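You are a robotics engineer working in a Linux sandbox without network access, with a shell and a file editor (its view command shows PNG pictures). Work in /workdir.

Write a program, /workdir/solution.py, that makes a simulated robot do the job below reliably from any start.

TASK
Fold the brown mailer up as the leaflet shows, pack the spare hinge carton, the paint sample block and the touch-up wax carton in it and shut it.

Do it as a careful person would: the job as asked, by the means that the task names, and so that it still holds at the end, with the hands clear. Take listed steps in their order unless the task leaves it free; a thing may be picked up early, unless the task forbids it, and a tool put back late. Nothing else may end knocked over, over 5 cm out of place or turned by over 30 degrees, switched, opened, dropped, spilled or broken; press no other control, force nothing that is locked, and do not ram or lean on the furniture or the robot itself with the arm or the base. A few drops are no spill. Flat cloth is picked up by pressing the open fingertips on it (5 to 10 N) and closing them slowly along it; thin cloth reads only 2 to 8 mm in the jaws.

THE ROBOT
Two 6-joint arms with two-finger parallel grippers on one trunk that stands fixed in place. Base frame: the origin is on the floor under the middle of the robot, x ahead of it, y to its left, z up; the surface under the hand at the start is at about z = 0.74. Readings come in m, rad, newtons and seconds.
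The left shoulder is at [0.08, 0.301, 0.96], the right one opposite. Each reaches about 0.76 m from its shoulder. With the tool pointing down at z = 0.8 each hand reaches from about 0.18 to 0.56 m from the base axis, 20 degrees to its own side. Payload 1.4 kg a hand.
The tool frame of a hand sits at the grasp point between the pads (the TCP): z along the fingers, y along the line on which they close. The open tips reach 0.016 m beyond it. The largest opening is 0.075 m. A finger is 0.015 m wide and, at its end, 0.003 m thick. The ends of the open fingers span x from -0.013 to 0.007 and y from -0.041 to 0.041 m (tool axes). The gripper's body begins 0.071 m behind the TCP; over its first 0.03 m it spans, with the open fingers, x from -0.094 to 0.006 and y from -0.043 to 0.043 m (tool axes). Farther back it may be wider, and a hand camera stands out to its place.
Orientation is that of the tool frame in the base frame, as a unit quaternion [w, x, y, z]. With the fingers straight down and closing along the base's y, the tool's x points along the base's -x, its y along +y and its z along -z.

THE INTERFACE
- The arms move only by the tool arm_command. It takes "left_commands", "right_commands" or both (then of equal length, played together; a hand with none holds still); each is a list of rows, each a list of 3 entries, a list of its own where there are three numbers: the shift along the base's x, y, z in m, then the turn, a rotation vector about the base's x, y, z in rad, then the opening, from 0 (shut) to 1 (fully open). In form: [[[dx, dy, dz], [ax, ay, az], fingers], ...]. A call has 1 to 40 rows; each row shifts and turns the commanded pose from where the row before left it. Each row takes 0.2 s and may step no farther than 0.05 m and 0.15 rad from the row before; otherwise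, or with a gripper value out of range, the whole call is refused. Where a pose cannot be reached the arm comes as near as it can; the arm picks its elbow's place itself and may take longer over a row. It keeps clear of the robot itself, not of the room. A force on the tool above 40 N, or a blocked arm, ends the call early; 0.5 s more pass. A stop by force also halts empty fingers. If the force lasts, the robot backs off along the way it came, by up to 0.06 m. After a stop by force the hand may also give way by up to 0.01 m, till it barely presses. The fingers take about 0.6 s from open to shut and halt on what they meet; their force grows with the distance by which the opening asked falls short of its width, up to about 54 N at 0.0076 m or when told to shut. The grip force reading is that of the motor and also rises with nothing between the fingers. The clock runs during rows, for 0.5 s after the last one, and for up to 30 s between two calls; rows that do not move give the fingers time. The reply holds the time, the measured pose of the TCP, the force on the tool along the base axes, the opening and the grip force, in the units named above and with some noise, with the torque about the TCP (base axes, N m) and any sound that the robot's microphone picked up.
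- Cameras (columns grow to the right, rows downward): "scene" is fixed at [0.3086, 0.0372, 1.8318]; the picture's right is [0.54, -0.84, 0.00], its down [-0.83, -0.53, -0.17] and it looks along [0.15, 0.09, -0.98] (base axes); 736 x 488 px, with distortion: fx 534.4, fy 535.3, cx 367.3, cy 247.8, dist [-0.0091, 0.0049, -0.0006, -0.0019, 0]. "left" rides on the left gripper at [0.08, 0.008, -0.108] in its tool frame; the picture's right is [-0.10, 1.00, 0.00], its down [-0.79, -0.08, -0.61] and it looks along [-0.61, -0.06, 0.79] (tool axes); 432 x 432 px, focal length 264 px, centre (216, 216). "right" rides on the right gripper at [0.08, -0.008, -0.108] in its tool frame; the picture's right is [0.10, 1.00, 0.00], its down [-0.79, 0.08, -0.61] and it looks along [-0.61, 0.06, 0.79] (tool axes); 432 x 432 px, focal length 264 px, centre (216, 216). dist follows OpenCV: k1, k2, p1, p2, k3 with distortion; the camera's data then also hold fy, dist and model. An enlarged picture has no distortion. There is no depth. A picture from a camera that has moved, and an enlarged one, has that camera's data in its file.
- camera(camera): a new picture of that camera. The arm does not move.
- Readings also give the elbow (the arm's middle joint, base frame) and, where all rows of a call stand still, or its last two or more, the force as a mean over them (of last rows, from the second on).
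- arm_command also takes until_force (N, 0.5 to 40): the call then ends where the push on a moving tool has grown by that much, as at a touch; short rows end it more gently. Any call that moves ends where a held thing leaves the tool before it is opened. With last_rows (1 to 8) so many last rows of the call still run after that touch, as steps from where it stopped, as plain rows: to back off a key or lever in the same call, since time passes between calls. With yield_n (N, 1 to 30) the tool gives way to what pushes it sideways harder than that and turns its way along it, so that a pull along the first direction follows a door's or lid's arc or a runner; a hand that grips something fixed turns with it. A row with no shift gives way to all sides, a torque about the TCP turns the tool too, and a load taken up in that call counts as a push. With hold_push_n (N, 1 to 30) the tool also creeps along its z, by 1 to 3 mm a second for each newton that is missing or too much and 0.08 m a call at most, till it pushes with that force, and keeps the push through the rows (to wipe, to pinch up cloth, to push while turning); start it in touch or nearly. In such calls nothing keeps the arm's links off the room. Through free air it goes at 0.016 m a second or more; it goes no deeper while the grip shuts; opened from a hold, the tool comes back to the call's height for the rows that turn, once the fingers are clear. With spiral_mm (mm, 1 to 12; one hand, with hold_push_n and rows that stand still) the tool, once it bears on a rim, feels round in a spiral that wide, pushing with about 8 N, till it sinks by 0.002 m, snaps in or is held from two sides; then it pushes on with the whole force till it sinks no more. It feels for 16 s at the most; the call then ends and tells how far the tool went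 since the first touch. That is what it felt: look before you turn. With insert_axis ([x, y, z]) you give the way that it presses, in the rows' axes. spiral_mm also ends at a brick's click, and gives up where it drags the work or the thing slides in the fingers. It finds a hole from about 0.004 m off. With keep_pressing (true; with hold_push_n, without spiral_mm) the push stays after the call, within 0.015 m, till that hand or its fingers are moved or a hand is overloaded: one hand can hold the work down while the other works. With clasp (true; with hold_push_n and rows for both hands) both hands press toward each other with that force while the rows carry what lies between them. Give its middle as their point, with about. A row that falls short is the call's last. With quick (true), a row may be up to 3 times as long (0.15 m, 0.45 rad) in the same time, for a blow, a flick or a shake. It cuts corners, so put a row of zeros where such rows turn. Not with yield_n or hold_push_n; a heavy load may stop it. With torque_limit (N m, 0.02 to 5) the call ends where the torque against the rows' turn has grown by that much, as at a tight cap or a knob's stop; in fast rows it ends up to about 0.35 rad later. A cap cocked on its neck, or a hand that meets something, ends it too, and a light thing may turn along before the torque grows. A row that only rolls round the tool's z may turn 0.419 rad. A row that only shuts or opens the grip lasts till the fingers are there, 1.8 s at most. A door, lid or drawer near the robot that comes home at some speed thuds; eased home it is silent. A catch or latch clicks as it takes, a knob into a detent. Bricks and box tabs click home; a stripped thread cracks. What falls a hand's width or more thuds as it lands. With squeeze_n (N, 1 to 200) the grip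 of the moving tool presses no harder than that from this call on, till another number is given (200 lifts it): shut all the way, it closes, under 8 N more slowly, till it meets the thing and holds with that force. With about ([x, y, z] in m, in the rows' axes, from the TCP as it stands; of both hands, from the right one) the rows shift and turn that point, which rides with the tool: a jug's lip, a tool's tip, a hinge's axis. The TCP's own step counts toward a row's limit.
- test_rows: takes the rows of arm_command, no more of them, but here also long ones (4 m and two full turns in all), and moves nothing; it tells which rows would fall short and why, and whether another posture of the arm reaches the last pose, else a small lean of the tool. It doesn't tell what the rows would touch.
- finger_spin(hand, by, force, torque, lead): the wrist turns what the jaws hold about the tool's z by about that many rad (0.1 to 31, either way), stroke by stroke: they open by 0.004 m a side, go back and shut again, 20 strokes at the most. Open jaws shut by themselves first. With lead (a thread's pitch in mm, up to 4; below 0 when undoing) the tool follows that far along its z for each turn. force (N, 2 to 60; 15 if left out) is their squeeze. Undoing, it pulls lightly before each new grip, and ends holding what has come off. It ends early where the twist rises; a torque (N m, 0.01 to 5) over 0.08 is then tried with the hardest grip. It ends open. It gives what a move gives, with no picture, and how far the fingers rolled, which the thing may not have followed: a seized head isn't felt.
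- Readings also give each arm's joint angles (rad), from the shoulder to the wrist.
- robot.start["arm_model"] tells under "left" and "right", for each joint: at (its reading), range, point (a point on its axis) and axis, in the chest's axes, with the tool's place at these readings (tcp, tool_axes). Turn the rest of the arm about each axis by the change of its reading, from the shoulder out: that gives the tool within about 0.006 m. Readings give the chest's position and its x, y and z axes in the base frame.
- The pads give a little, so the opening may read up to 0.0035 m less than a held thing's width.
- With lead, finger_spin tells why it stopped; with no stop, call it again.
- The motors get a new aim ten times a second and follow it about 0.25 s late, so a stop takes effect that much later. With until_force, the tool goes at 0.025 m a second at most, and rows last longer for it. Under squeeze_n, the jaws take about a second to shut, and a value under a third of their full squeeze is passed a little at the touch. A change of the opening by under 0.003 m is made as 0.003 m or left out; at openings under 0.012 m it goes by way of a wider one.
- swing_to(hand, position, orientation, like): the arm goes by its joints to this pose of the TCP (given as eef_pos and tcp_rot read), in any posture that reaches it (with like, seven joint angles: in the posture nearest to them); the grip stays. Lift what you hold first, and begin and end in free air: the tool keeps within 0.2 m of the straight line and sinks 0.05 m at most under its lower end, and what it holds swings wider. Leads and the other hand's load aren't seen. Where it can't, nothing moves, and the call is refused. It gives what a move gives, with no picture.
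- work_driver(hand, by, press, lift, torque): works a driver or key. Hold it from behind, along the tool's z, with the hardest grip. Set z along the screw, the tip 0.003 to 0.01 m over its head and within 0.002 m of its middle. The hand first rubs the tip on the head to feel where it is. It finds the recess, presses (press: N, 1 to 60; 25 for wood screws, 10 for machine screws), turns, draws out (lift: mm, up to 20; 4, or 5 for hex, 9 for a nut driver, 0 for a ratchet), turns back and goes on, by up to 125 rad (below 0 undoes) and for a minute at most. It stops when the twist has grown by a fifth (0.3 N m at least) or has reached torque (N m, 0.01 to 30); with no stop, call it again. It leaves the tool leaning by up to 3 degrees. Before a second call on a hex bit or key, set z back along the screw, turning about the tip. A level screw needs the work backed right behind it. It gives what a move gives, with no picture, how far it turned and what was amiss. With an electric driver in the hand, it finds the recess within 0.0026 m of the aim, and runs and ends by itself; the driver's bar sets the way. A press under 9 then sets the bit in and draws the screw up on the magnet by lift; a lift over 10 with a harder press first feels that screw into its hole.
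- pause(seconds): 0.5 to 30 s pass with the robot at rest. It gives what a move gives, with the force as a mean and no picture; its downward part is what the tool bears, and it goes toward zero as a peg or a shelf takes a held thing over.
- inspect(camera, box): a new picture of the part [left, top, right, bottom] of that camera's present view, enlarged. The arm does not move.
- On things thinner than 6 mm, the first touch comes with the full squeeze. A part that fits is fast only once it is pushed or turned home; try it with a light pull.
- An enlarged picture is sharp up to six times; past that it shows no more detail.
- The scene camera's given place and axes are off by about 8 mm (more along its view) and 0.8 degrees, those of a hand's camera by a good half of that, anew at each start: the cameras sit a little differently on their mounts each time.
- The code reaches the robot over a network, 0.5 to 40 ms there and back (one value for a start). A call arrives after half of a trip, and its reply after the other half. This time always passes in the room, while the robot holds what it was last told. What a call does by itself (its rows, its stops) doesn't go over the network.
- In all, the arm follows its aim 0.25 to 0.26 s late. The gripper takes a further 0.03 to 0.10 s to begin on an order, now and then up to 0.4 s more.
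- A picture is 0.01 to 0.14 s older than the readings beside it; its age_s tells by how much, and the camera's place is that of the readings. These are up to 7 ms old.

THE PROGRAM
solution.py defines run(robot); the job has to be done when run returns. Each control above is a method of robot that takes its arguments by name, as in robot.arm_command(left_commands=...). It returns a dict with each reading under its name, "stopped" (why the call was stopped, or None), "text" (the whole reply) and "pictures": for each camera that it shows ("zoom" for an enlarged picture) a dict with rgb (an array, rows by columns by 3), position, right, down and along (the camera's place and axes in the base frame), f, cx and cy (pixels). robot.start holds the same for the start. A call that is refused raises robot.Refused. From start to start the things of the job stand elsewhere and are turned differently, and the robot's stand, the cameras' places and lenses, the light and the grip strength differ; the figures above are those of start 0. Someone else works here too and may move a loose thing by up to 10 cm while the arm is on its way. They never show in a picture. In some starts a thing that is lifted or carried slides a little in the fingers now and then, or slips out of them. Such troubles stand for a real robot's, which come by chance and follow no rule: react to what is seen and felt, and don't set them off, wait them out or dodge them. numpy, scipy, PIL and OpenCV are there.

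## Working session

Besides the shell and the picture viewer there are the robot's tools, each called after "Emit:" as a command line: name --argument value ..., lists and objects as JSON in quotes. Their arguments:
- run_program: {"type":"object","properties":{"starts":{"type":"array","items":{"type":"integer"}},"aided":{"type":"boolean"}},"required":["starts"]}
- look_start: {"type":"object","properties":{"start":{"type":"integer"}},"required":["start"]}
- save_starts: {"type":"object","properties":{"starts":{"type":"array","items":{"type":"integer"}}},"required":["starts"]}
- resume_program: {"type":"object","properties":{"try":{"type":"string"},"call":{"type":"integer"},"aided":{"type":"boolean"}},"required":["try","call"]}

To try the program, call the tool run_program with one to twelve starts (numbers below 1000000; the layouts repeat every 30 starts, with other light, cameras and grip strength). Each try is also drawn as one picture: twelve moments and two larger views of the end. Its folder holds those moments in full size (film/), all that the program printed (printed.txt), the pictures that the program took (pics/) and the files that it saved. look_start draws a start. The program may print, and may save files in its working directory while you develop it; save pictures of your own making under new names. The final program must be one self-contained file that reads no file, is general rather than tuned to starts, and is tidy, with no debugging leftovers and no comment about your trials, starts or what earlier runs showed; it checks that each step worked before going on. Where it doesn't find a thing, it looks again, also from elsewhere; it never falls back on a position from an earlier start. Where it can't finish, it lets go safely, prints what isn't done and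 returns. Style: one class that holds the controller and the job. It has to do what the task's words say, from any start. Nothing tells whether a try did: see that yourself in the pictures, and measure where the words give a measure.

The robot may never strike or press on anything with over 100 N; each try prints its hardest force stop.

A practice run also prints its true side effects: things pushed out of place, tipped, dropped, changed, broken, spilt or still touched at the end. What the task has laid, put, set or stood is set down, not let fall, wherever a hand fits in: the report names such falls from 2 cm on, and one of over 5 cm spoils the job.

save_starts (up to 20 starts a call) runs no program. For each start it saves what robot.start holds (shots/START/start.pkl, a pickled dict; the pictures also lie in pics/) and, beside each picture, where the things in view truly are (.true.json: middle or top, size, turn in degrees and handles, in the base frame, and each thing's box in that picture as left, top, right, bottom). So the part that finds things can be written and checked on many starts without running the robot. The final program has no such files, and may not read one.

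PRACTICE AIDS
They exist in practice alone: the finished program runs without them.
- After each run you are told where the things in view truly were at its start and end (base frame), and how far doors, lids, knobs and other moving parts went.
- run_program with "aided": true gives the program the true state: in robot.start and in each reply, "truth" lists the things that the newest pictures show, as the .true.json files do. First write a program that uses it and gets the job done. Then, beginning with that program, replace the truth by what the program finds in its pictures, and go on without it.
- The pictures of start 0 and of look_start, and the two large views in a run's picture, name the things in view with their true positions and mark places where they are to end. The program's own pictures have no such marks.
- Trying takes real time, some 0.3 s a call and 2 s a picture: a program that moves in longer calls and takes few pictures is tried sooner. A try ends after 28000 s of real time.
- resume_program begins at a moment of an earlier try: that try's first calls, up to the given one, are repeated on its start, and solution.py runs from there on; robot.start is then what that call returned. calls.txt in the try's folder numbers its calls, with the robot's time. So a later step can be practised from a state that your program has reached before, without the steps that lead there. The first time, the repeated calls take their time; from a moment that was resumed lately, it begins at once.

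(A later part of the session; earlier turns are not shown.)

Emit:
run_program --starts '[0]' --aided true

```text
start 0: the program crashed; ended at 0 s after 1 calls; force stops 0; side effects: none; picture: runs/003_start0/film.png
truly, at the start (base frame, m): brown mailer middle [0.43, 0.126, 0.741], turned -92.0 degrees; spare hinge carton middle [0.588, 0.294, 0.75], turned 22.0 degrees; brown mailer inside top [0.434, 0.126, 0.743], turned -92.0 degrees; paint sample block middle [0.302, 0.42, 0.748], turned -84.0 degrees; touch-up wax carton middle [0.298, -0.154, 0.749], turned -122.0 degrees; brown mailer right front ear middle [0.332, 0.002, 0.741], turned to -0.0 degrees (shut 90.0, open 0.0); brown mailer front wall middle [0.336, 0.13, 0.741], turned to 0.0 degrees (shut 90.0, open 0.0); brown mailer right outer wall middle [0.424, -0.01, 0.741], turned to 0.0 degrees (shut 90.0, open 0.0); brown mailer right wall top middle [0.423, -0.045, 0.741], turned to 0.0 degrees (shut 90.0, open 0.0); brown mailer right inner wall middle [0.422, -0.081, 0.741], turned to 0.0 degrees (shut 90.0, open 0.0); brown mailer left front ear middle [0.342, 0.257, 0.741], turned to -0.0 degrees (shut 90.0, open 0.0); brown mailer left wall top middle [0.436, 0.298, 0.741], turned to 0.0 degrees (shut 90.0, open 0.0); brown mailer left inner wall middle [0.438, 0.333, 0.741], turned to 0.0 degrees (shut 90.0, open 0.0); brown mailer left outer wall middle [0.435, 0.262, 0.741], turned to 0.0 degrees (shut 90.0, open 0.0); brown mailer right back ear middle [0.517, -0.005, 0.741], turned to 0.0 degrees (shut 90.0, open 0.0); brown mailer back wall middle [0.524, 0.123, 0.741], turned to -0.0 degrees (shut 90.0, open 0.0)
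truly, at the end (base frame, m): brown mailer middle [0.43, 0.126, 0.741], turned -92.0 degrees; spare hinge carton middle [0.588, 0.294, 0.75], turned 22.0 degrees; brown mailer inside top [0.434, 0.126, 0.743], turned -92.0 degrees; paint sample block middle [0.302, 0.42, 0.748], turned -84.0 degrees; touch-up wax carton middle [0.298, -0.154, 0.749], turned -122.0 degrees; brown mailer right front ear middle [0.332, 0.002, 0.741], turned to -0.0 degrees (shut 90.0, open 0.0); brown mailer front wall middle [0.336, 0.13, 0.741], turned to 0.0 degrees (shut 90.0, open 0.0); brown mailer right outer wall middle [0.424, -0.01, 0.741], turned to 0.0 degrees (shut 90.0, open 0.0); brown mailer right wall top middle [0.423, -0.045, 0.741], turned to 0.0 degrees (shut 90.0, open 0.0); brown mailer right inner wall middle [0.422, -0.081, 0.741], turned to 0.0 degrees (shut 90.0, open 0.0); brown mailer left front ear middle [0.342, 0.257, 0.741], turned to -0.0 degrees (shut 90.0, open 0.0); brown mailer left wall top middle [0.436, 0.298, 0.741], turned to 0.0 degrees (shut 90.0, open 0.0); brown mailer left inner wall middle [0.438, 0.333, 0.741], turned to 0.0 degrees (shut 90.0, open 0.0); brown mailer left outer wall middle [0.435, 0.262, 0.741], turned to 0.0 degrees (shut 90.0, open 0.0); brown mailer right back ear middle [0.517, -0.005, 0.741], turned to 0.0 degrees (shut 90.0, open 0.0); brown mailer back wall middle [0.524, 0.123, 0.741], turned to -0.0 degrees (shut 90.0, open 0.0)
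truly, parts that move: brown mailer right front ear turns from 90 (shut) to 0 (open) degrees: -0 at the start, -0 to -0 on the way, -0 at the end; brown mailer front wall turns from 90 (shut) to 0 (open) degrees: 0 at the start, 0 to 0 on the way, 0 at the end; brown mailer right outer wall turns from 90 (shut) to 0 (open) degrees: 0 at the start, 0 to 0 on the way, 0 at the end; brown mailer right wall top turns from 90 (shut) to 0 (open) degrees: 0 at the start, 0 to 0 on the way, 0 at the end; brown mailer right inner wall turns from 90 (shut) to 0 (open) degrees: 0 at the start, 0 to 0 on the way, 0 at the end; brown mailer left front ear turns from 90 (shut) to 0 (open) degrees: -0 at the start, -0 to -0 on the way, -0 at the end; brown mailer left wall top turns from 90 (shut) to 0 (open) degrees: 0 at the start, 0 to 0 on the way, 0 at the end; brown mailer left inner wall turns from 90 (shut) to 0 (open) degrees: 0 at the start, 0 to 0 on the way, 0 at the end
ow': 0.0, 'shut_open': [90.0, 0.0]}, {'name': 'brown mailer right outer wall', 'centre': [0.424, -0.01, 0.741], 'moves': 'turns', 'axis': [-1.0, 0.04, 0.0], 'pivot': [0.426, 0.023, 0.741], 'now': 0.0, 'shut_open': [90.0, 0.0]}, {'name': 'brown mailer right wall top', 'centre': [0.423, -0.045, 0.741], 'moves': 'turns', 'axis': [-1.0, 0.04, 0.0], 'pivot': [0.423, -0.042, 0.741], 'now': 0.0, 'shut_open': [90.0, 0.0]}, {'name': 'brown mailer right inner wall', 'centre': [0.422, -0.081, 0.741], 'handles': [[0.421, -0.105, 0.741]], 'moves': 'turns', 'axis': [-1.0, 0.04, 0.0], 'pivot': [0.423, -0.049, 0.741], 'now': 0.0, 'shut_open': [90.0, 0.0]}, {'name': 'brown mailer left front ear', 'centre': [0.342, 0.257, 0.741], 'handles': [[0.347, 0.279, 0.741]], 'moves': 'turns', 'axis': [1.0, -0.04, 0.0], 'pivot': [0.339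, 0.23, 0.741], 'now': -0.0, 'shut_open': [90.0, 0.0]}, {'name': 'brown mailer left wall top', 'centre': [0.436, 0.298, 0.741], 'moves': 'turns', 'axis': [1.0, -0.04, 0.0], 'pivot': [0.436, 0.294, 0.741], 'now': 0.0, 'shut_open': [90.0, 0.0]}, {'name': 'brown mailer left inner wall', 'centre': [0.438, 0.333, 0.741], 'handles': [[0.439, 0.357, 0.741]], 'moves': 'turns', 'axis': [1.0, -0.04, 0.0], 'pivot': [0.436, 0.301, 0.741], 'now': 0.0, 'shut_open': [90.0, 0.0]}, {'name': 'brown mailer left outer wall', 'centre': [0.435, 0.262, 0.741], 'moves': 'turns', 'axis': [1.0, -0.04, 0.0], 'pivot': [0.434, 0.229, 0.741], 'now': 0.0, 'shut_open': [90.0, 0.0]}, {'name': 'brown mailer right back ear', 'centre': [0.517, -0.005, 0.741], 'handles': [[0.513, -0.026, 0.741]], 'moves': 'turns', 'axis': [-1.0, 0.04, 0.0], 'pivot': [0.521, 0.023, 0.741], 'now': 0.0, 'shut_open': [90.0, 0.0]}, {'name': 'brown mailer back wall', 'centre': [0.524, 0.123, 0.741], 'moves': 'turns', 'axis': [-0.04, -1.0, 0.0], 'pivot': [0.491, 0.124, 0.741], 'now': -0.0, 'shut_open': [90.0, 0.0]}]
Traceback (most recent call last):
  File "solution.py", line 6, in run
    r=robot.swing_to(hand=side,position=[0.22,s*0.5,1.05],orientation=[0,0,1,0])
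Refused: it found no way there; nothing moved
```

```bash
cd /workdir; cat > solution.py <<'EOF'
import numpy as np, pickle
def run(robot):
    r=robot.start
    n=12
    L=(np.array([0.25,0.55,1.0])-r['left_eef_pos'])/n
    R=(np.array([0.25,-0.5,1.0])-r['right_eef_pos'])/n
    r=robot.arm_command(left_commands=[[L.tolist(),[0,0,0],1]]*n,right_commands=[[R.tolist(),[0,0,0],1]]*n)
    print(r['text']); print(r.keys(), r['pictures'].keys())
    r=robot.camera(camera='scene')
    print(r['text'])
    for box in ([330,0,600,200],[345,0,445,75],[410,15,510,90],[490,45,590,120],[345,40,445,115],[400,60,500,135],[470,85,570,160],[335,75,435,150],[390,100,490,175],[450,120,550,195],[240,140,500,400]):
        r=robot.inspect(camera='scene',box=box)
        p=r['pictures']['zoom']; print(p['rgb'].shape,p['f'],p['cx'],p['cy'],p['along'],p['right'], r['time'] if 'time' in r else None)
    print(r['text'])
    r=robot.test_rows(left_commands=[[[0.5,0,0],[0,0,0],1]])
    print(r)
EOF
```

```text
(no output)
```

Emit:
run_program --starts '[0]' --aided true

```text
start 0: the program ran to its end; ended at 3 s after 14 calls; force stops 0; side effects: none; picture: runs/004_start0/film.png
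truly, at the start (base frame, m): brown mailer middle [0.43, 0.126, 0.741], turned -92.0 degrees; spare hinge carton middle [0.588, 0.294, 0.75], turned 22.0 degrees; brown mailer inside top [0.434, 0.126, 0.743], turned -92.0 degrees; paint sample block middle [0.302, 0.42, 0.748], turned -84.0 degrees; touch-up wax carton middle [0.298, -0.154, 0.749], turned -122.0 degrees; brown mailer right front ear middle [0.332, 0.002, 0.741], turned to -0.0 degrees (shut 90.0, open 0.0); brown mailer front wall middle [0.336, 0.13, 0.741], turned to 0.0 degrees (shut 90.0, open 0.0); brown mailer right outer wall middle [0.424, -0.01, 0.741], turned to 0.0 degrees (shut 90.0, open 0.0); brown mailer right wall top middle [0.423, -0.045, 0.741], turned to 0.0 degrees (shut 90.0, open 0.0); brown mailer right inner wall middle [0.422, -0.081, 0.741], turned to 0.0 degrees (shut 90.0, open 0.0); brown mailer left front ear middle [0.342, 0.257, 0.741], turned to -0.0 degrees (shut 90.0, open 0.0); brown mailer left wall top middle [0.436, 0.298, 0.741], turned to 0.0 degrees (shut 90.0, open 0.0); brown mailer left inner wall middle [0.438, 0.333, 0.741], turned to 0.0 degrees (shut 90.0, open 0.0); brown mailer left outer wall middle [0.435, 0.262, 0.741], turned to 0.0 degrees (shut 90.0, open 0.0); brown mailer right back ear middle [0.517, -0.005, 0.741], turned to 0.0 degrees (shut 90.0, open 0.0); brown mailer back wall middle [0.524, 0.123, 0.741], turned to -0.0 degrees (shut 90.0, open 0.0)
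truly, at the end (base frame, m): brown mailer middle [0.43, 0.126, 0.741], turned -92.0 degrees; spare hinge carton middle [0.588, 0.294, 0.75], turned 22.0 degrees; brown mailer inside top [0.434, 0.126, 0.743], turned -92.0 degrees; paint sample block middle [0.302, 0.42, 0.748], turned -84.0 degrees; touch-up wax carton middle [0.298, -0.154, 0.749], turned -122.0 degrees; brown mailer left inner wall middle [0.438, 0.333, 0.741], turned to 0.0 degrees (shut 90.0, open 0.0); brown mailer left front ear middle [0.342, 0.257, 0.741], turned to -0.0 degrees (shut 90.0, open 0.0); brown mailer left wall top middle [0.436, 0.298, 0.741], turned to 0.0 degrees (shut 90.0, open 0.0); brown mailer left outer wall middle [0.435, 0.262, 0.741], turned to 0.0 degrees (shut 90.0, open 0.0)
truly, parts that move: brown mailer right front ear turns from 90 (shut) to 0 (open) degrees: -0 at the start, -0 to -0 on the way, -0 at the end; brown mailer front wall turns from 90 (shut) to 0 (open) degrees: 0 at the start, 0 to 0 on the way, 0 at the end; brown mailer right outer wall turns from 90 (shut) to 0 (open) degrees: 0 at the start, 0 to 0 on the way, 0 at the end; brown mailer right wall top turns from 90 (shut) to 0 (open) degrees: 0 at the start, 0 to 0 on the way, 0 at the end; brown mailer right inner wall turns from 90 (shut) to 0 (open) degrees: 0 at the start, 0 to 0 on the way, 0 at the end; brown mailer left front ear turns from 90 (shut) to 0 (open) degrees: -0 at the start, -0 to -0 on the way, -0 at the end; brown mailer left wall top turns from 90 (shut) to 0 (open) degrees: 0 at the start, 0 to 0 on the way, 0 at the end; brown mailer left inner wall turns from 90 (shut) to 0 (open) degrees: 0 at the start, 0 to 0 on the way, 0 at the end
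e
(486, 736, 3) 3456.6 -168.7 1214.9 [ 0.1455  0.0923 -0.985 ] [ 0.5354 -0.8446  0.    ] None
(486, 736, 3) 3456.6 -623.1 1053.6 [ 0.1455  0.0923 -0.985 ] [ 0.5354 -0.8446  0.    ] None
(486, 736, 3) 3464.2 252.4 1118.9 [ 0.1455  0.0923 -0.985 ] [ 0.5354 -0.8446  0.    ] None
(486, 736, 3) 3460.4 -103.9 956.9 [ 0.1455  0.0923 -0.985 ] [ 0.5354 -0.8446  0.    ] None
(486, 736, 3) 3460.4 -493.8 827.7 [ 0.1455  0.0923 -0.985 ] [ 0.5354 -0.8446  0.    ] None
(486, 736, 3) 999.4 362.4 201.3 [ 0.1455  0.0923 -0.985 ] [ 0.5354 -0.8446  0.    ] None
1.87 times; it has an f, cx and cy of its own
{'stopped': None, 'text': 'left hand would fall short: row 1 (row 1: joint 4 at its end (1 is at the shoulder); short by 0.41 m and 0.0 rad; no clear posture reaches the last pose from here)', 'left hand would fall short': 'row 1 (row 1: joint 4 at its end (1 is at the shoulder); short by 0.41 m and 0.0 rad; no clear posture reaches the last pose from here)', 'truth': [{'name': 'brown mailer', 'centre': [0.43, 0.126, 0.741], 'size': [0.206, 0.123, 0.003], 'yaw': -92.0, 'tilt': 0, 'foot_top_z': [0.74, 0.743]}, {'name': 'spare hinge carton', 'centre': [0.588, 0.294, 0.75], 'size': [0.085, 0.048, 0.02], 'yaw': 22.0, 'tilt': 0, 'foot_top_z': [0.74, 0.76]}, {'name': 'brown mailer inside', 'top': [0.434, 0.126, 0.743], 'size': [0.162, 0.096], 'yaw': -92.0}, {'name': 'paint sample block', 'centre': [0.302, 0.42, 0.748], 'size': [0.08, 0.05, 0.016], 'yaw': -84.0, 'tilt': 0, 'foot_top_z': [0.74, 0.756]}, {'name': 'touch-up wax carton', 'centre': [0.298, -0.154, 0.749], 'size': [0.08, 0.03, 0.018], 'yaw': -122.0, 'tilt': 0, 'foot_top_z': [0.74, 0.758]}, {'name': 'brown mailer left inner wall', 'centre': [0.438, 0.333, 0.741], 'handles': [[0.439, 0.357, 0.741]], 'moves': 'turns', 'axis': [1.0, -0.04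, 0.0], 'pivot': [0.436, 0.301, 0.741], 'now': 0.0, 'shut_open': [90.0, 0.0]}, {'name': 'brown mailer left front ear', 'centre': [0.342, 0.257, 0.741], 'handles': [[0.347, 0.279, 0.741]], 'moves': 'turns', 'axis': [1.0, -0.04, 0.0], 'pivot': [0.339, 0.23, 0.741], 'now': -0.0, 'shut_open': [90.0, 0.0]}, {'name': 'brown mailer left wall top', 'centre': [0.436, 0.298, 0.741], 'moves': 'turns', 'axis': [1.0, -0.04, 0.0], 'pivot': [0.436, 0.294, 0.741], 'now': 0.0, 'shut_open': [90.0, 0.0]}, {'name': 'brown mailer left outer wall', 'centre': [0.435, 0.262, 0.741], 'moves': 'turns', 'axis': [1.0, -0.04, 0.0], 'pivot': [0.434, 0.229, 0.741], 'now': 0.0, 'shut_open': [90.0, 0.0]}], 'pictures': {}}
```

```bash
cd /workdir; ls -R runs/004_start0; cat runs/004_start0/printed.txt | cut -c1-400 | head -50; cat runs/004_start0/calls.txt
```

```text
runs/004_start0:
calls.txt
film
film.png
pics
printed.txt
solution.py

runs/004_start0/film:
00_0s.png
01_0s.png
02_0s.png
03_3s.png
04_3s.png
05_3s.png
06_3s.png
07_3s.png
08_3s.png
09_3s.png
10_3s.png
11_3s.png

runs/004_start0/pics:
000_left.json
000_left.png
000_right.json
000_right.png
000_scene.json
000_scene.png
002_scene.json
002_scene.png
003_zoom.json
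003_zoom.png
004_zoom.json
004_zoom.png
005_zoom.json
005_zoom.png
006_zoom.json
006_zoom.png
007_zoom.json
007_zoom.png
008_zoom.json
008_zoom.png
009_zoom.json
009_zoom.png
010_zoom.json
010_zoom.png
011_zoom.json
011_zoom.png
012_zoom.json
012_zoom.png
013_zoom.json
013_zoom.png
time: 3.0
left_eef_pos: [0.2473, 0.5453, 1.0002]
left_tcp_rot: [0.0, -0.002, 1.0, 0.012]
left_wrist_force: [-2.5, -1.9, -2.1]
left_wrist_torque: [0.01, -0.01, 0.02]
left_gripper_width: 0.075
left_grasp_force: 0.0
left_joint angles: [-0.806, 0.237, 0.0, 1.48, 1.408, 1.588, -0.805]
left_elbow: [0.117, 0.359, 1.2172]
right_eef_pos: [0.2486, -0.4975, 0.9977]
right_tcp_rot: [0.004, 0.011, 1.0, -0.007]
right_wrist_force: [-1.6, 0.9, -2.2]
right_wrist_torque: [0.02, -0.02, -0.07]
right_gripper_width: 0.075
right_grasp_force: 0.0
right_joint angles: [-0.703, 0.115, 0.0, 1.632, 1.381, 1.576, -0.681]
right_elbow: [0.098, -0.3332, 1.222]
left joints allow a turn about the tool's z of: [1.222, -2.967]
right joints allow a turn about the tool's z of: [2.967, -1.222]
chest position: [0.0001, 0.0001, 0.96]
chest axes: [[1.0, 0.0, 0.0], [0.0, 1.0, 0.0], [0.0, 0.0, 1.0]]
dict_keys(['stopped', 'text', 'time', 'left_eef_pos', 'left_tcp_rot', 'left_wrist_force', 'left_wrist_torque', 'left_gripper_width', 'left_grasp_force', 'left_joint angles', 'left_elbow', 'right_eef_pos', 'right_tcp_rot', 'right_wrist_force', 'right_wrist_torque', 'right_gripper_width', 'right_grasp_force', 'right_joint angles', 'right_elbow', "left joints allow a turn about the tool's z of", "rig
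taken
(486, 736, 3) 1296.4 129.3 602.1 [ 0.1455  0.0923 -0.985 ] [ 0.5354 -0.8446  0.    ] None
(486, 736, 3) 3456.6 187.3 1602.4 [ 0.1455  0.0923 -0.985 ] [ 0.5354 -0.8446  0.    ] None
(486, 736, 3) 3449.1 -233.0 1503.4 [ 0.1455  0.0923 -0.985 ] [ 0.5354 -0.8446  0.    ] None
(486, 736, 3) 3452.9 -752.5 1311.7 [ 0.1455  0.0923 -0.985 ] [ 0.5354 -0.8446  0.    ] None
(486, 736, 3) 3460.4 187.4 1344.8 [ 0.1455  0.0923 -0.985 ] [ 0.5354 -0.8446  0.    ] None
(486, 736, 3) 3456.6 -168.7 1214.9 [ 0.1455  0.0923 -0.985 ] [ 0.5354 -0.8446  0.    ] None
(486, 736, 3) 3456.6 -623.1 1053.6 [ 0.1455  0.0923 -0.985 ] [ 0.5354 -0.8446  0.    ] None
(486, 736, 3) 3464.2 252.4 1118.9 [ 0.1455  0.0923 -0.985 ] [ 0.5354 -0.8446  0.    ] None
(486, 736, 3) 3460.4 -103.9 956.9 [ 0.1455  0.0923 -0.985 ] [ 0.5354 -0.8446  0.    ] None
(486, 736, 3) 3460.4 -493.8 827.7 [ 0.1455  0.0923 -0.985 ] [ 0.5354 -0.8446  0.    ] None
(486, 736, 3) 999.4 362.4 201.3 [ 0.1455  0.0923 -0.985 ] [ 0.5354 -0.8446  0.    ] None
1.87 times; it has an f, cx and cy of its own
{'stopped': None, 'text': 'left hand would fall short: row 1 (row 1: joint 4 at its end (1 is at the shoulder); short by 0.41 m and 0.0 rad; no clear posture reaches the last pose from here)', 'left hand would fall short': 'row 1 (row 1: joint 4 at its end (1 is at the shoulder); short by 0.41 m and 0.0 rad; no clear posture reaches the last pose from here)', 'truth': [{'name': 'brown mailer', 'ce
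1 3.0 s arm_command
2 3.0 s camera
3 3.0 s inspect
4 3.1 s inspect
5 3.1 s inspect
6 3.1 s inspect
7 3.2 s inspect
8 3.2 s inspect
9 3.2 s inspect
10 3.3 s inspect
11 3.3 s inspect
12 3.4 s inspect
13 3.4 s inspect
14 3.5 s test_rows
```

View /workdir/runs/004_start0/film.png

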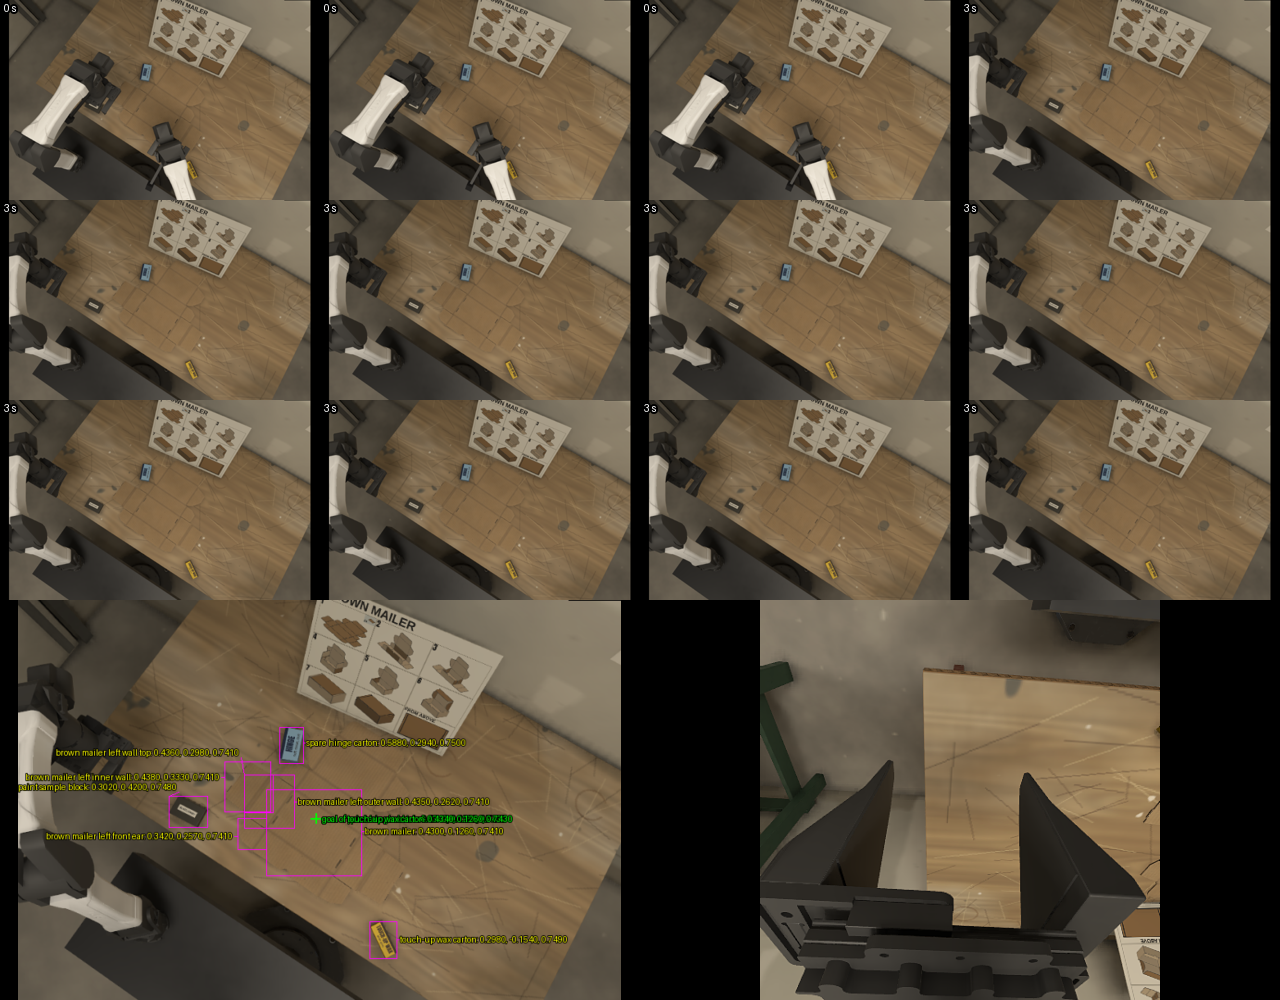

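```bash
cd /workdir; python3 -c "
from PIL import Image
W=Image.new('RGB',(736*3*3//4,486*3*3//4))
for i in range(9):
    im=Image.open(f'runs/004_start0/pics/{4+i:03d}_zoom.png').resize((552,364),Image.LANCZOS)
    W.paste(im,((i%3)*552,(i//3)*364))
W.save('/tmp/a.png')
Image.open('runs/004_start0/pics/013_zoom.png').resize((1472,972),Image.LANCZOS).save('/tmp/b.png')
"; cat runs/004_start0/pics/013_zoom.json
```

```text
{"position": [0.3086, 0.0372, 1.8318], "right": [0.5354, -0.8446, 0.0], "down": [-0.832, -0.5274, -0.1723], "along": [0.1455, 0.0923, -0.985], "f": 999.4, "cx": 362.4, "cy": 201.3, "age_s": 0.092}
```

View /tmp/a.png

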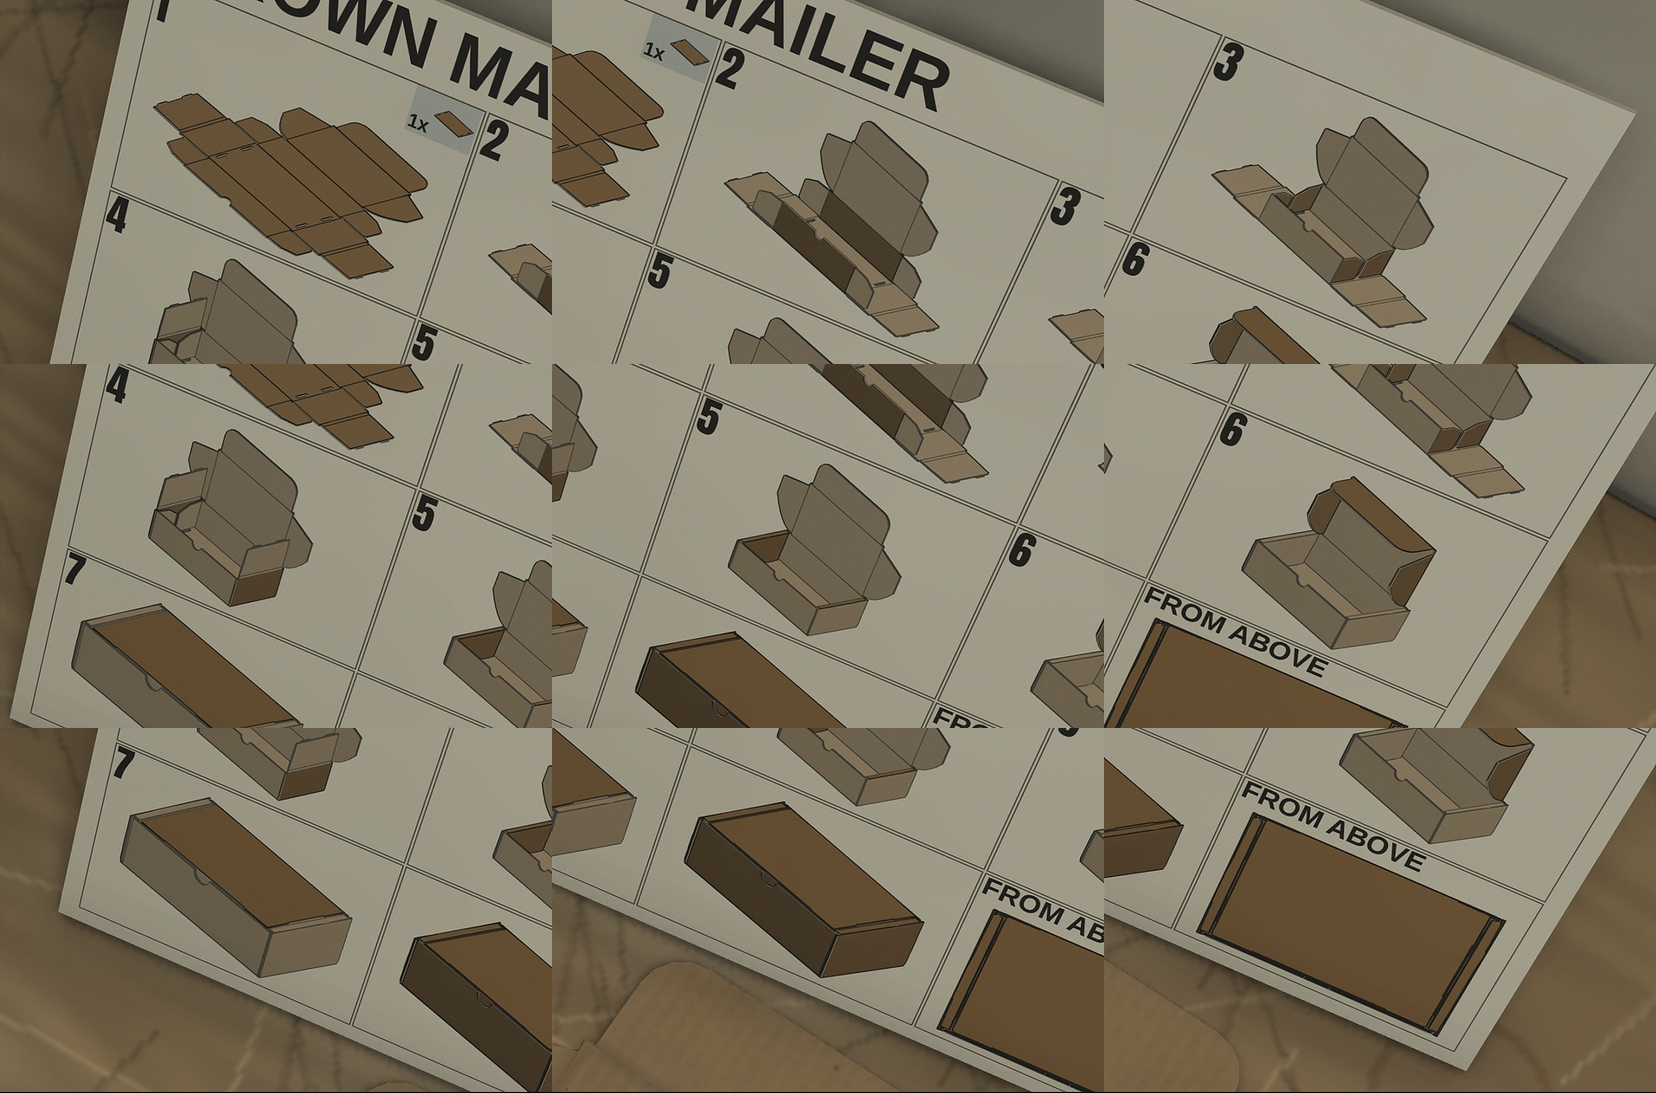

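View /tmp/b.png

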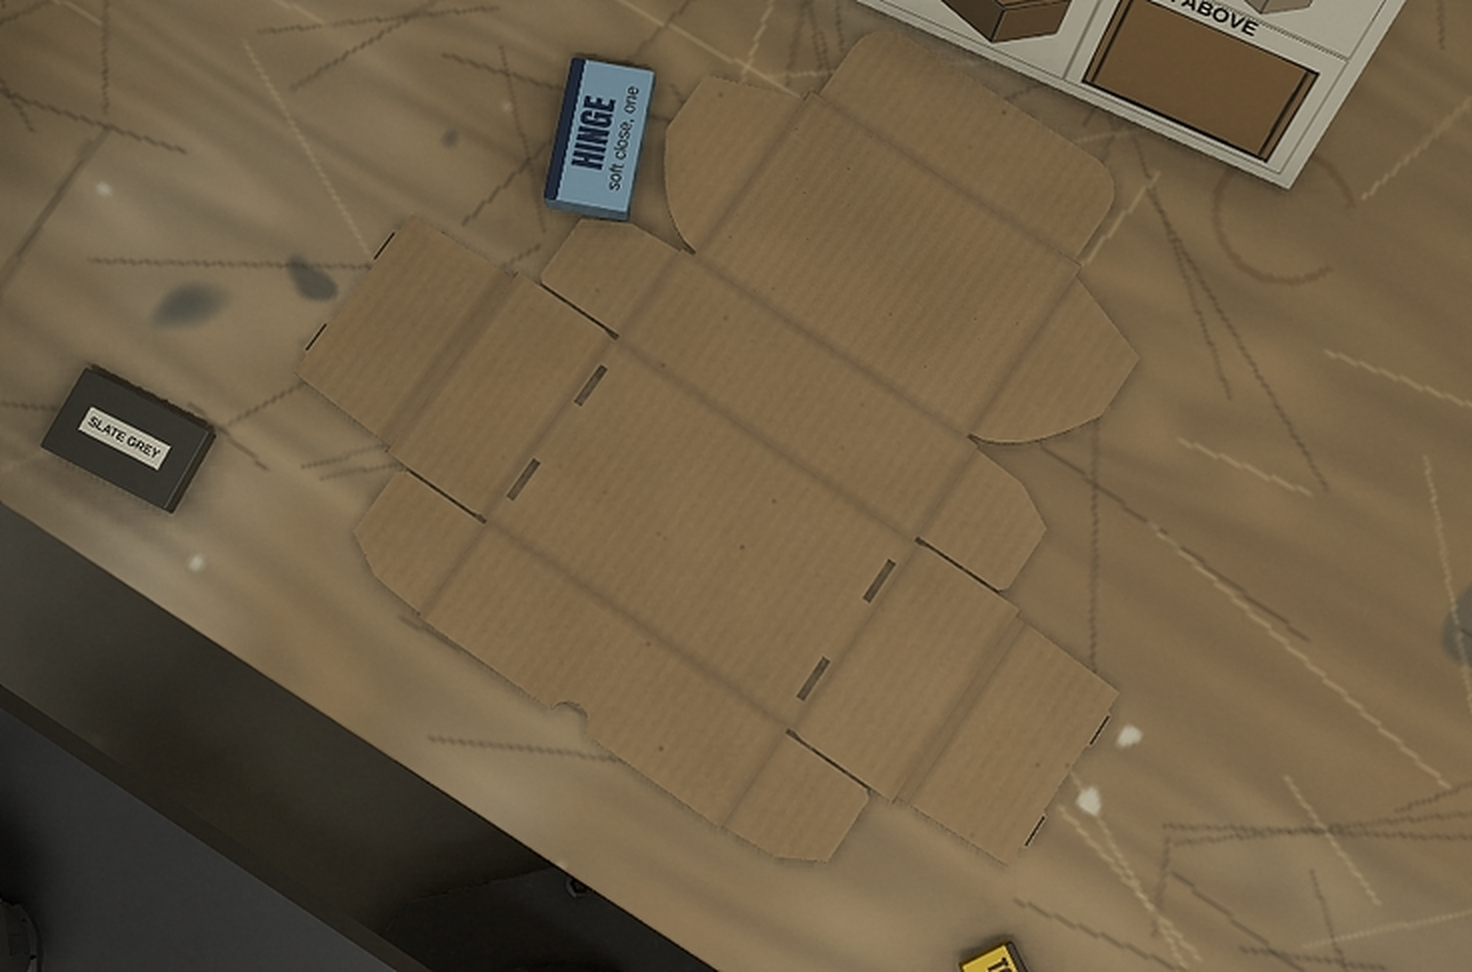

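```bash
cd /workdir; pip list 2>/dev/null | head -40; which gcc g++ cc; python3 -c "
import json,numpy as np,collections
D=collections.defaultdict(list)
for s in range(30):
    T={}
    for c in ['scene','left','right']:
        for t in json.load(open(f'shots/{s}/pics/000_{c}.true.json'))['things']: T[t['name']]=t
    m=T['brown mailer']; 
    ax=[t for n,t in T.items() if 'axis' in t]
    a=np.radians(m['yaw']); R=np.array([[np.cos(a),-np.sin(a)],[np.sin(a),np.cos(a)]])
    f=lambda p: R.T@(np.array(p[:2])-m['centre'][:2])
    for n,t in T.items():
        if 'pivot' in t:
            D[n].append(np.r_[f(t['centre']),f(t['pivot']),R.T@np.array(t['axis'][:2]),f(t['handles'][0]) if 'handles' in t else [0,0],t['shut_open'],t['now']])
        if 'inside' in n: D[n].append(f(t['top']))
np.set_printoptions(precision=4,suppress=True,linewidth=200)
for n,v in sorted(D.items()): print(n[13:].ljust(20),len(v),np.mean(v,0), np.std(v,0).max().round(4))
"
```

```text
back wall            28 [ 0.      0.0941  0.      0.0614  1.001  -0.0008  0.      0.     90.      0.      0.    ] 0.0052
front wall           24 [-0.     -0.0939 -0.0002 -0.0616 -1.001   0.0012  0.      0.     90.      0.      0.    ] 0.005
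inside               30 [-0.0001  0.0041] 0.0004
left back ear        17 [-0.1275  0.0927 -0.1     0.0948 -0.0007  1.0021 -0.1496  0.0886 90.      0.      0.    ] 0.0045
left front ear       16 [-0.1276 -0.0926 -0.1001 -0.0946  0.0018  1.0015 -0.1496 -0.0885 90.      0.      0.    ] 0.0047
left inner wall      13 [-0.2072  0.0002 -0.1751  0.0001  0.0008  1.0018 -0.2314  0.0002 90.      0.      0.    ] 0.004
left lid wing        13 [-0.1163  0.1872 -0.092   0.1847 -0.0003  1.0008 -0.14    0.1999 90.      0.      0.    ] 0.0046
left outer wall      19 [-0.136  -0.0001 -0.1032  0.      0.0005  1.0016  0.      0.     90.      0.      0.    ] 0.0049
left wall top        16 [-0.172   0.0003 -0.1682  0.0002  0.0021  1.0019  0.      0.     90.      0.      0.    ] 0.0037
lid                  19 [-0.0001  0.1865 -0.      0.1263  1.0005  0.0002  0.      0.     90.      0.      0.    ] 0.0055
right back ear       25 [ 0.1275  0.0924  0.1     0.0946 -0.0015 -1.0002  0.1495  0.0886 90.      0.      0.    ] 0.0053
right front ear      23 [ 0.1273 -0.0929  0.0997 -0.0949 -0.0011 -1.0009  0.1493 -0.0889 90.      0.      0.    ] 0.0053
right inner wall     22 [ 0.2071 -0.0002  0.1752 -0.0002 -0.0015 -1.0006  0.2314 -0.0003 90.      0.      0.    ] 0.0054
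right lid wing       18 [ 0.1163  0.1873  0.0919  0.1848 -0.0001 -1.0002  0.14    0.1998 90.      0.      0.    ] 0.0058
right outer wall     27 [ 0.136  -0.      0.1033 -0.     -0.001  -1.0009  0.      0.     90.      0.      0.    ] 0.0052
right wall top       25 [ 0.1718 -0.0002  0.1682 -0.0001 -0.0012 -1.0007  0.      0.     90.      0.      0.    ] 0.0054
tuck flap            13 [-0.      0.2751 -0.      0.2461  1.0004 -0.0005  0.0001  0.2962 90.      0.      0.    ] 0.0053which: no gcc in (/usr/local/sbin:/usr/local/bin:/usr/sbin:/usr/bin:/sbin:/bin)
which: no g++ in (/usr/local/sbin:/usr/local/bin:/usr/sbin:/usr/bin:/sbin:/bin)
which: no cc in (/usr/local/sbin:/usr/local/bin:/usr/sbin:/usr/bin:/sbin:/bin)
```

```bash
mkdir -p /workdir/dev; cd /workdir; cat > dev/util.py <<'EOF'
import json,numpy as np,cv2
from PIL import Image
def loadpic(path):
    p=json.load(open(path[:-4]+'.json'))
    for k in ('position','right','down','along'): p[k]=np.array(p[k])
    p['rgb']=np.array(Image.open(path).convert('RGB'))
    return p
def project(p,X):
    d=np.asarray(X,float)-p['position']
    z=d@p['along']; x=d@p['right']/z; y=d@p['down']/z
    if 'dist' in p and p['dist'] is not None:
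        k1,k2,p1,p2,k3=p['dist']; r2=x*x+y*y; g=1+k1*r2+k2*r2*r2+k3*r2**3
        x,y=x*g+2*p1*x*y+p2*(r2+2*x*x), y*g+p1*(r2+2*y*y)+2*p2*x*y
    return np.stack([p['cx']+p['f']*x,p['cy']+p.get('fy',p['f'])*y],-1)
EOF
python3 -c "
import sys; sys.path.insert(0,'dev')
from util import *
p=loadpic('runs/004_start0/pics/013_zoom.png')
a=np.radians(-92.2); c=np.array([0.43,0.126])
s=2600
u,v=np.meshgrid((np.arange(1400)-700)/s,0.33-np.arange(1250)/s)
X=np.stack([c[0]+np.cos(a)*u-np.sin(a)*v,c[1]+np.sin(a)*u+np.cos(a)*v,u*0+0.743],-1)
m=project(p,X).astype(np.float32)
im=cv2.remap(p['rgb'],m[...,0],m[...,1],cv2.INTER_CUBIC)
im=np.clip((im.astype(float)-im.mean((0,1)))*3+128,0,255).astype(np.uint8)
for k in np.arange(-0.25,0.26,0.05):
    cv2.putText(im,'%.2f'%k,(int(700+k*s)-15,1240),0,0.5,(255,255,0)); cv2.line(im,(int(700+k*s),1200),(int(700+k*s),1225),(255,255,0))
for k in np.arange(-0.1,0.31,0.05):
    cv2.putText(im,'%.2f'%k,(0,int((0.33-k)*s)),0,0.5,(255,255,0)); cv2.line(im,(40,int((0.33-k)*s)),(60,int((0.33-k)*s)),(255,255,0))
Image.fromarray(im).save('/tmp/a.png')
"
```

```text
(no output)
```

View /tmp/a.png

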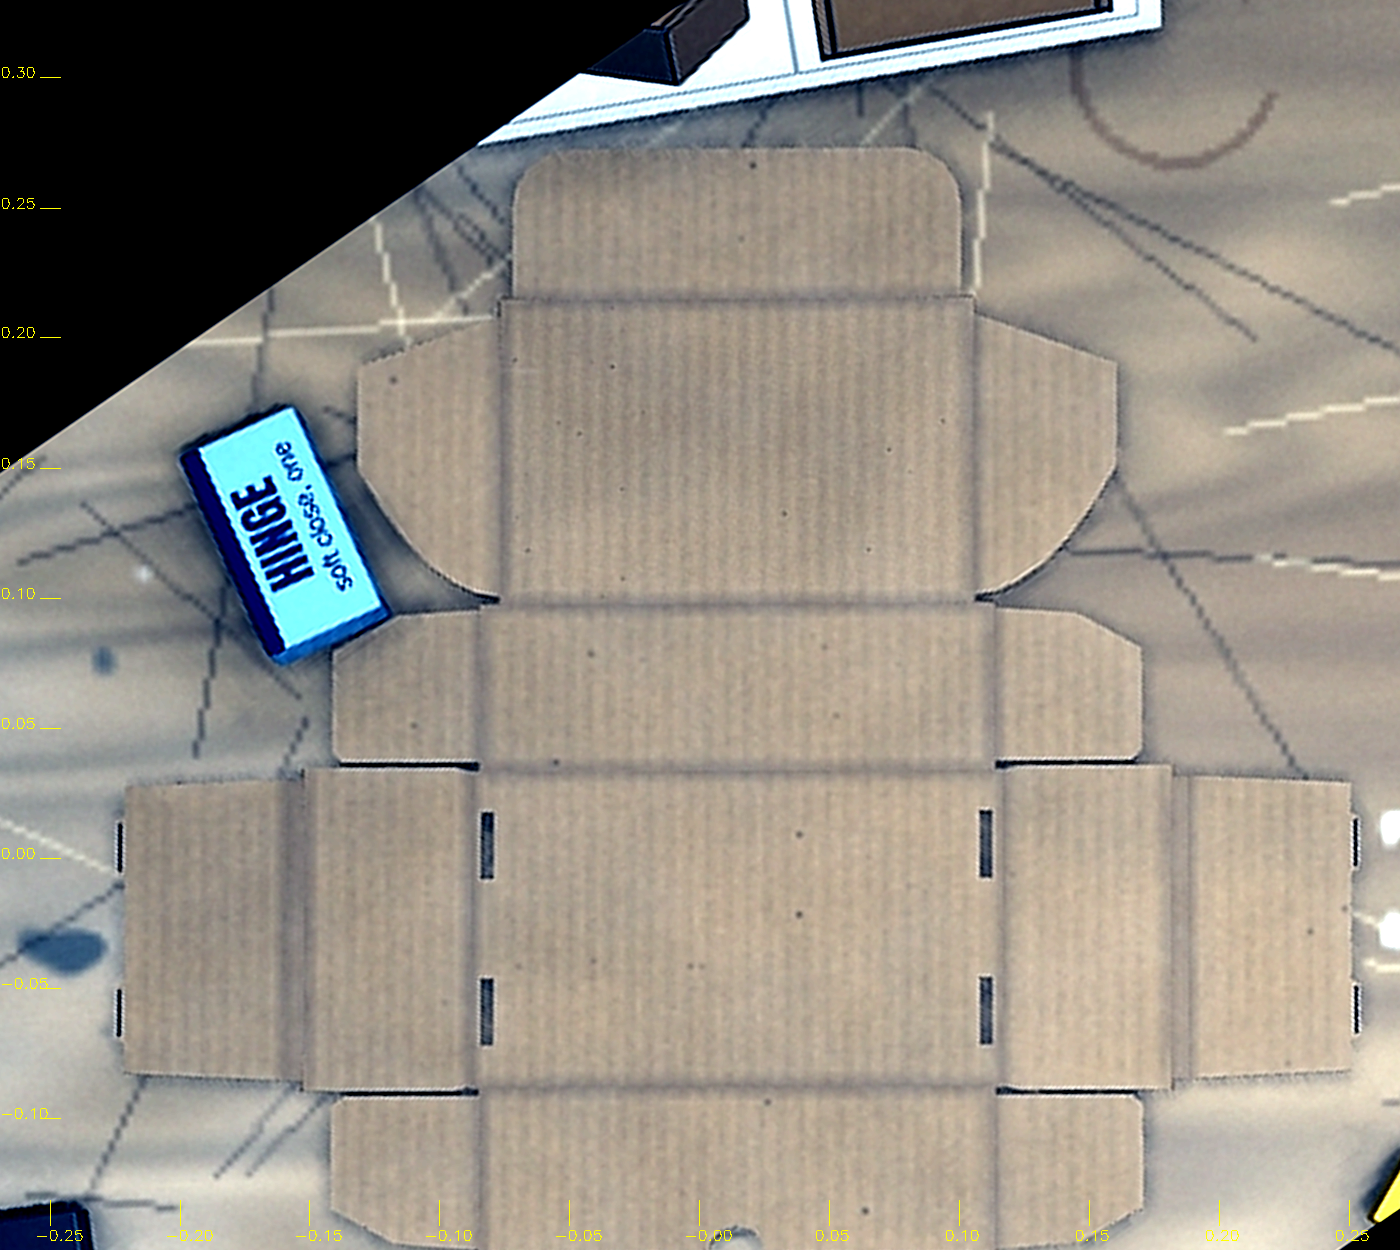

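```bash
cd /workdir; cat > dev/lib.py <<'EOF'
import numpy as np, cv2, json, pickle, math
from scipy.spatial.transform import Rotation as Rot
np.set_printoptions(precision=4,suppress=True,linewidth=200)
def rv(v): return Rot.from_rotvec(v).as_matrix()
def lg(R): return Rot.from_matrix(R).as_rotvec()
def qm(q): return Rot.from_quat([q[1],q[2],q[3],q[0]]).as_matrix()
def unit(v):
    v=np.asarray(v,float); return v/np.linalg.norm(v)
def frame(z,x=None,y=None):
    z=unit(z)
    if x is not None:
        x=unit(np.asarray(x,float)-z*(z@np.asarray(x,float))); y=np.cross(z,x)
    else:
        y=unit(np.asarray(y,float)-z*(z@np.asarray(y,float))); x=np.cross(y,z)
    return np.stack([x,y,z],1)
DOWN=frame([0,0,-1],x=[-1,0,0])
D=np.radians
class Arm:
    def __init__(s,m,chest=(0,0,0.96)):
        s.idx=[0,1,3,4,5,6]
        s.at=np.array(m['at'])[s.idx]; s.rng=np.array(m['range'])[s.idx]
        s.pt=np.array(m['point'])[s.idx]+chest; s.ax=np.array([unit(a) for a in np.array(m['axis'])[s.idx]])
        s.tcp=np.array(m['tcp'])+chest; s.R=Rot.from_matrix(np.array(m['tool_axes']).T).as_matrix()
    def fk(s,q):
        R=np.eye(3); t=np.zeros(3); P=[];A=[]
        for i in range(6):
            p=R@s.pt[i]+t; a=R@s.ax[i]; P.append(p);A.append(a)
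            Q=cv2.Rodrigues(a*(q[i]-s.at[i]))[0]; R=Q@R; t=Q@(t-p)+p
        return R@s.tcp+t,R@s.R,np.array(P),np.array(A)
    def ik(s,p,R,q=None,n=60):
        q=np.array(s.at if q is None else q,float)
        for _ in range(n):
            p0,R0,P,A=s.fk(q); e=np.r_[p-p0,0.2*cv2.Rodrigues(R@R0.T)[0].ravel()]
            if np.linalg.norm(e)<1e-4: break
            J=np.r_[np.cross(A,p0-P).T,0.2*A.T]
            d=np.linalg.solve(J.T@J+1e-4*np.eye(6),J.T@e); d*=min(1,0.4/np.abs(d).max())
            q=np.clip(q+d,s.rng[:,0],s.rng[:,1])
        return q,np.linalg.norm(e)
class Bot:
    def __init__(s,robot):
        s.robot=robot; s.r=robot.start; s.T={}; s.take(robot.start)
        s.cmd={h:s.pose(h) for h in('left','right')}
        s.g={h:min(1,s.r[h+'_gripper_width']/0.075) for h in('left','right')}
    def take(s,r):
        if 'left_eef_pos' in r: s.r=r
        s.seen=set()
        for t in r.get('truth') or []: s.T[t['name'].replace('brown mailer ','')]=t; s.seen.add(t['name'].replace('brown mailer ',''))
        return r
    def pose(s,h): return np.array(s.r[h+'_eef_pos']),qm(s.r[h+'_tcp_rot'])
    def force(s,h): return np.array(s.r[h+'_wrist_force'])
    def angles(s):
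        ab=lambda n:''.join(w[0] for w in n.split()).upper()
        m=s.T.get('brown mailer',{})
        return ' '.join(f"{ab(n)}={t['now']:.0f}" for n,t in sorted(s.T.items()) if 'now' in t and n in s.seen and abs(t['now'])>0.6)+f" box {m.get('centre')} {m.get('yaw')} t{m.get('tilt')}"
    def go(s,left=None,right=None,v=0.03,w=0.12,hold=0,log=None,**kw):
        """each path: list of (pos,R,grip), None keeps"""
        paths={h:p if isinstance(p,list) else [p] for h,p in(('left',left),('right',right)) if p is not None}
        n=max(len(p) for p in paths.values()); rows={h:[] for h in paths}
        for i in range(n):
            seg={}
            for h,p in paths.items():
                a,b,g=p[i] if i<len(p) else (None,None,None)
                p0,R0=s.cmd[h]; a=p0 if a is None else np.array(a,float); b=R0 if b is None else b
                seg[h]=(a-p0,lg(b@R0.T),s.g[h] if g is None else g); s.cmd[h]=(a,b); s.g[h]=seg[h][2]
            k=max(1,max(math.ceil(max(np.linalg.norm(d)/v,np.linalg.norm(r)/w)-1e-6) for d,r,g in seg.values()))
            for h,(d,r,g) in seg.items(): rows[h]+=[[(d/k).tolist(),(r/k).tolist(),float(g)]]*k
        for h in rows: rows[h]+=[[[0,0,0],[0,0,0],float(s.g[h])]]*hold
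        N=len(next(iter(rows.values())))
        for i in range(0,N,40):
            r=s.take(s.robot.arm_command(**{h+'_commands':x[i:i+40] for h,x in rows.items()},**kw))
            if r['stopped']:
                print('STOP',r['stopped'])
                for h in rows: s.cmd[h]=s.pose(h)
                break
        if log is not None:
            print(log,'t=%.1f'%r['time'],*[f"{h[0]}: p{s.pose(h)[0]} e{np.round(1000*(s.pose(h)[0]-s.cmd[h][0]),1)} a{np.round(np.degrees(lg(s.pose(h)[1]@s.cmd[h][1].T)),1)} F{s.force(h)} w{r[h+'_gripper_width']}" for h in rows],s.angles() if s.T else '')
        return r
    def cam(s,c):
        return s.take(s.robot.camera(camera=c))['pictures'][c]
    def zoom(s,X,half=0.15,c='scene',pic=None):
        p=pic or s.__dict__.get('scene') or s.cam('scene')
        if c=='scene': s.scene=p
        d=np.array(X)-p['position']; z=d@p['along']; u=p['cx']+p['f']*(d@p['right'])/z; v=p['cy']+p['f']*(d@p['down'])/z; k=p['f']*half/z
        H,W=p['rgb'].shape[:2]
        return s.take(s.robot.inspect(camera=c,box=[int(max(0,u-k)),int(max(0,v-k)),int(min(W,u+k)),int(min(H,v+k))]))['pictures']['zoom']
EOF
cat > dev/mk.sh <<'EOF'
#!/bin/sh
cat /workdir/dev/lib.py "$@" > /workdir/solution.py
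EOF
chmod +x dev/mk.sh
cat > dev/e1.py <<'EOF'
def run(robot):
    b=Bot(robot)
    b.go(left=([0.3,0.3,0.9],DOWN,1),right=([0.3,-0.3,0.9],DOWN,1),log='a')
    for i in range(3): b.go(left=(None,None,1),right=(None,None,1),log='z')
    for i in range(4): b.go(left=(b.cmd['left'][0]+[0.002,0,0],None,1),right=(b.cmd['right'][0]+[0,0,-0.002],None,1),log='s')
    for i in range(4): b.go(left=(b.cmd['left'][0]-[0.002,0,0],None,1),right=(b.cmd['right'][0]-[0,0,-0.002],None,1),log='s')
    b.go(left=([0.3,0.45,1.0],DOWN,1))
    P=[0.52,-0.1,1.0]
    for R,g in ((frame([1,0,0],x=[0,0,-1]),1),(frame([1,0,0],x=[0,0,-1]),0),(frame([1,0,0],x=[0,1,0]),0),(frame([1,0,0],x=[0,1,0]),1)):
        b.go(right=(P,R,g),hold=3,log='p')
        b.zoom([0.44,-0.1,1.0],0.13)
        b.cam('right')
    print(b.r['text'])
EOF
dev/mk.sh dev/e1.py
```

```text
(no output)
```

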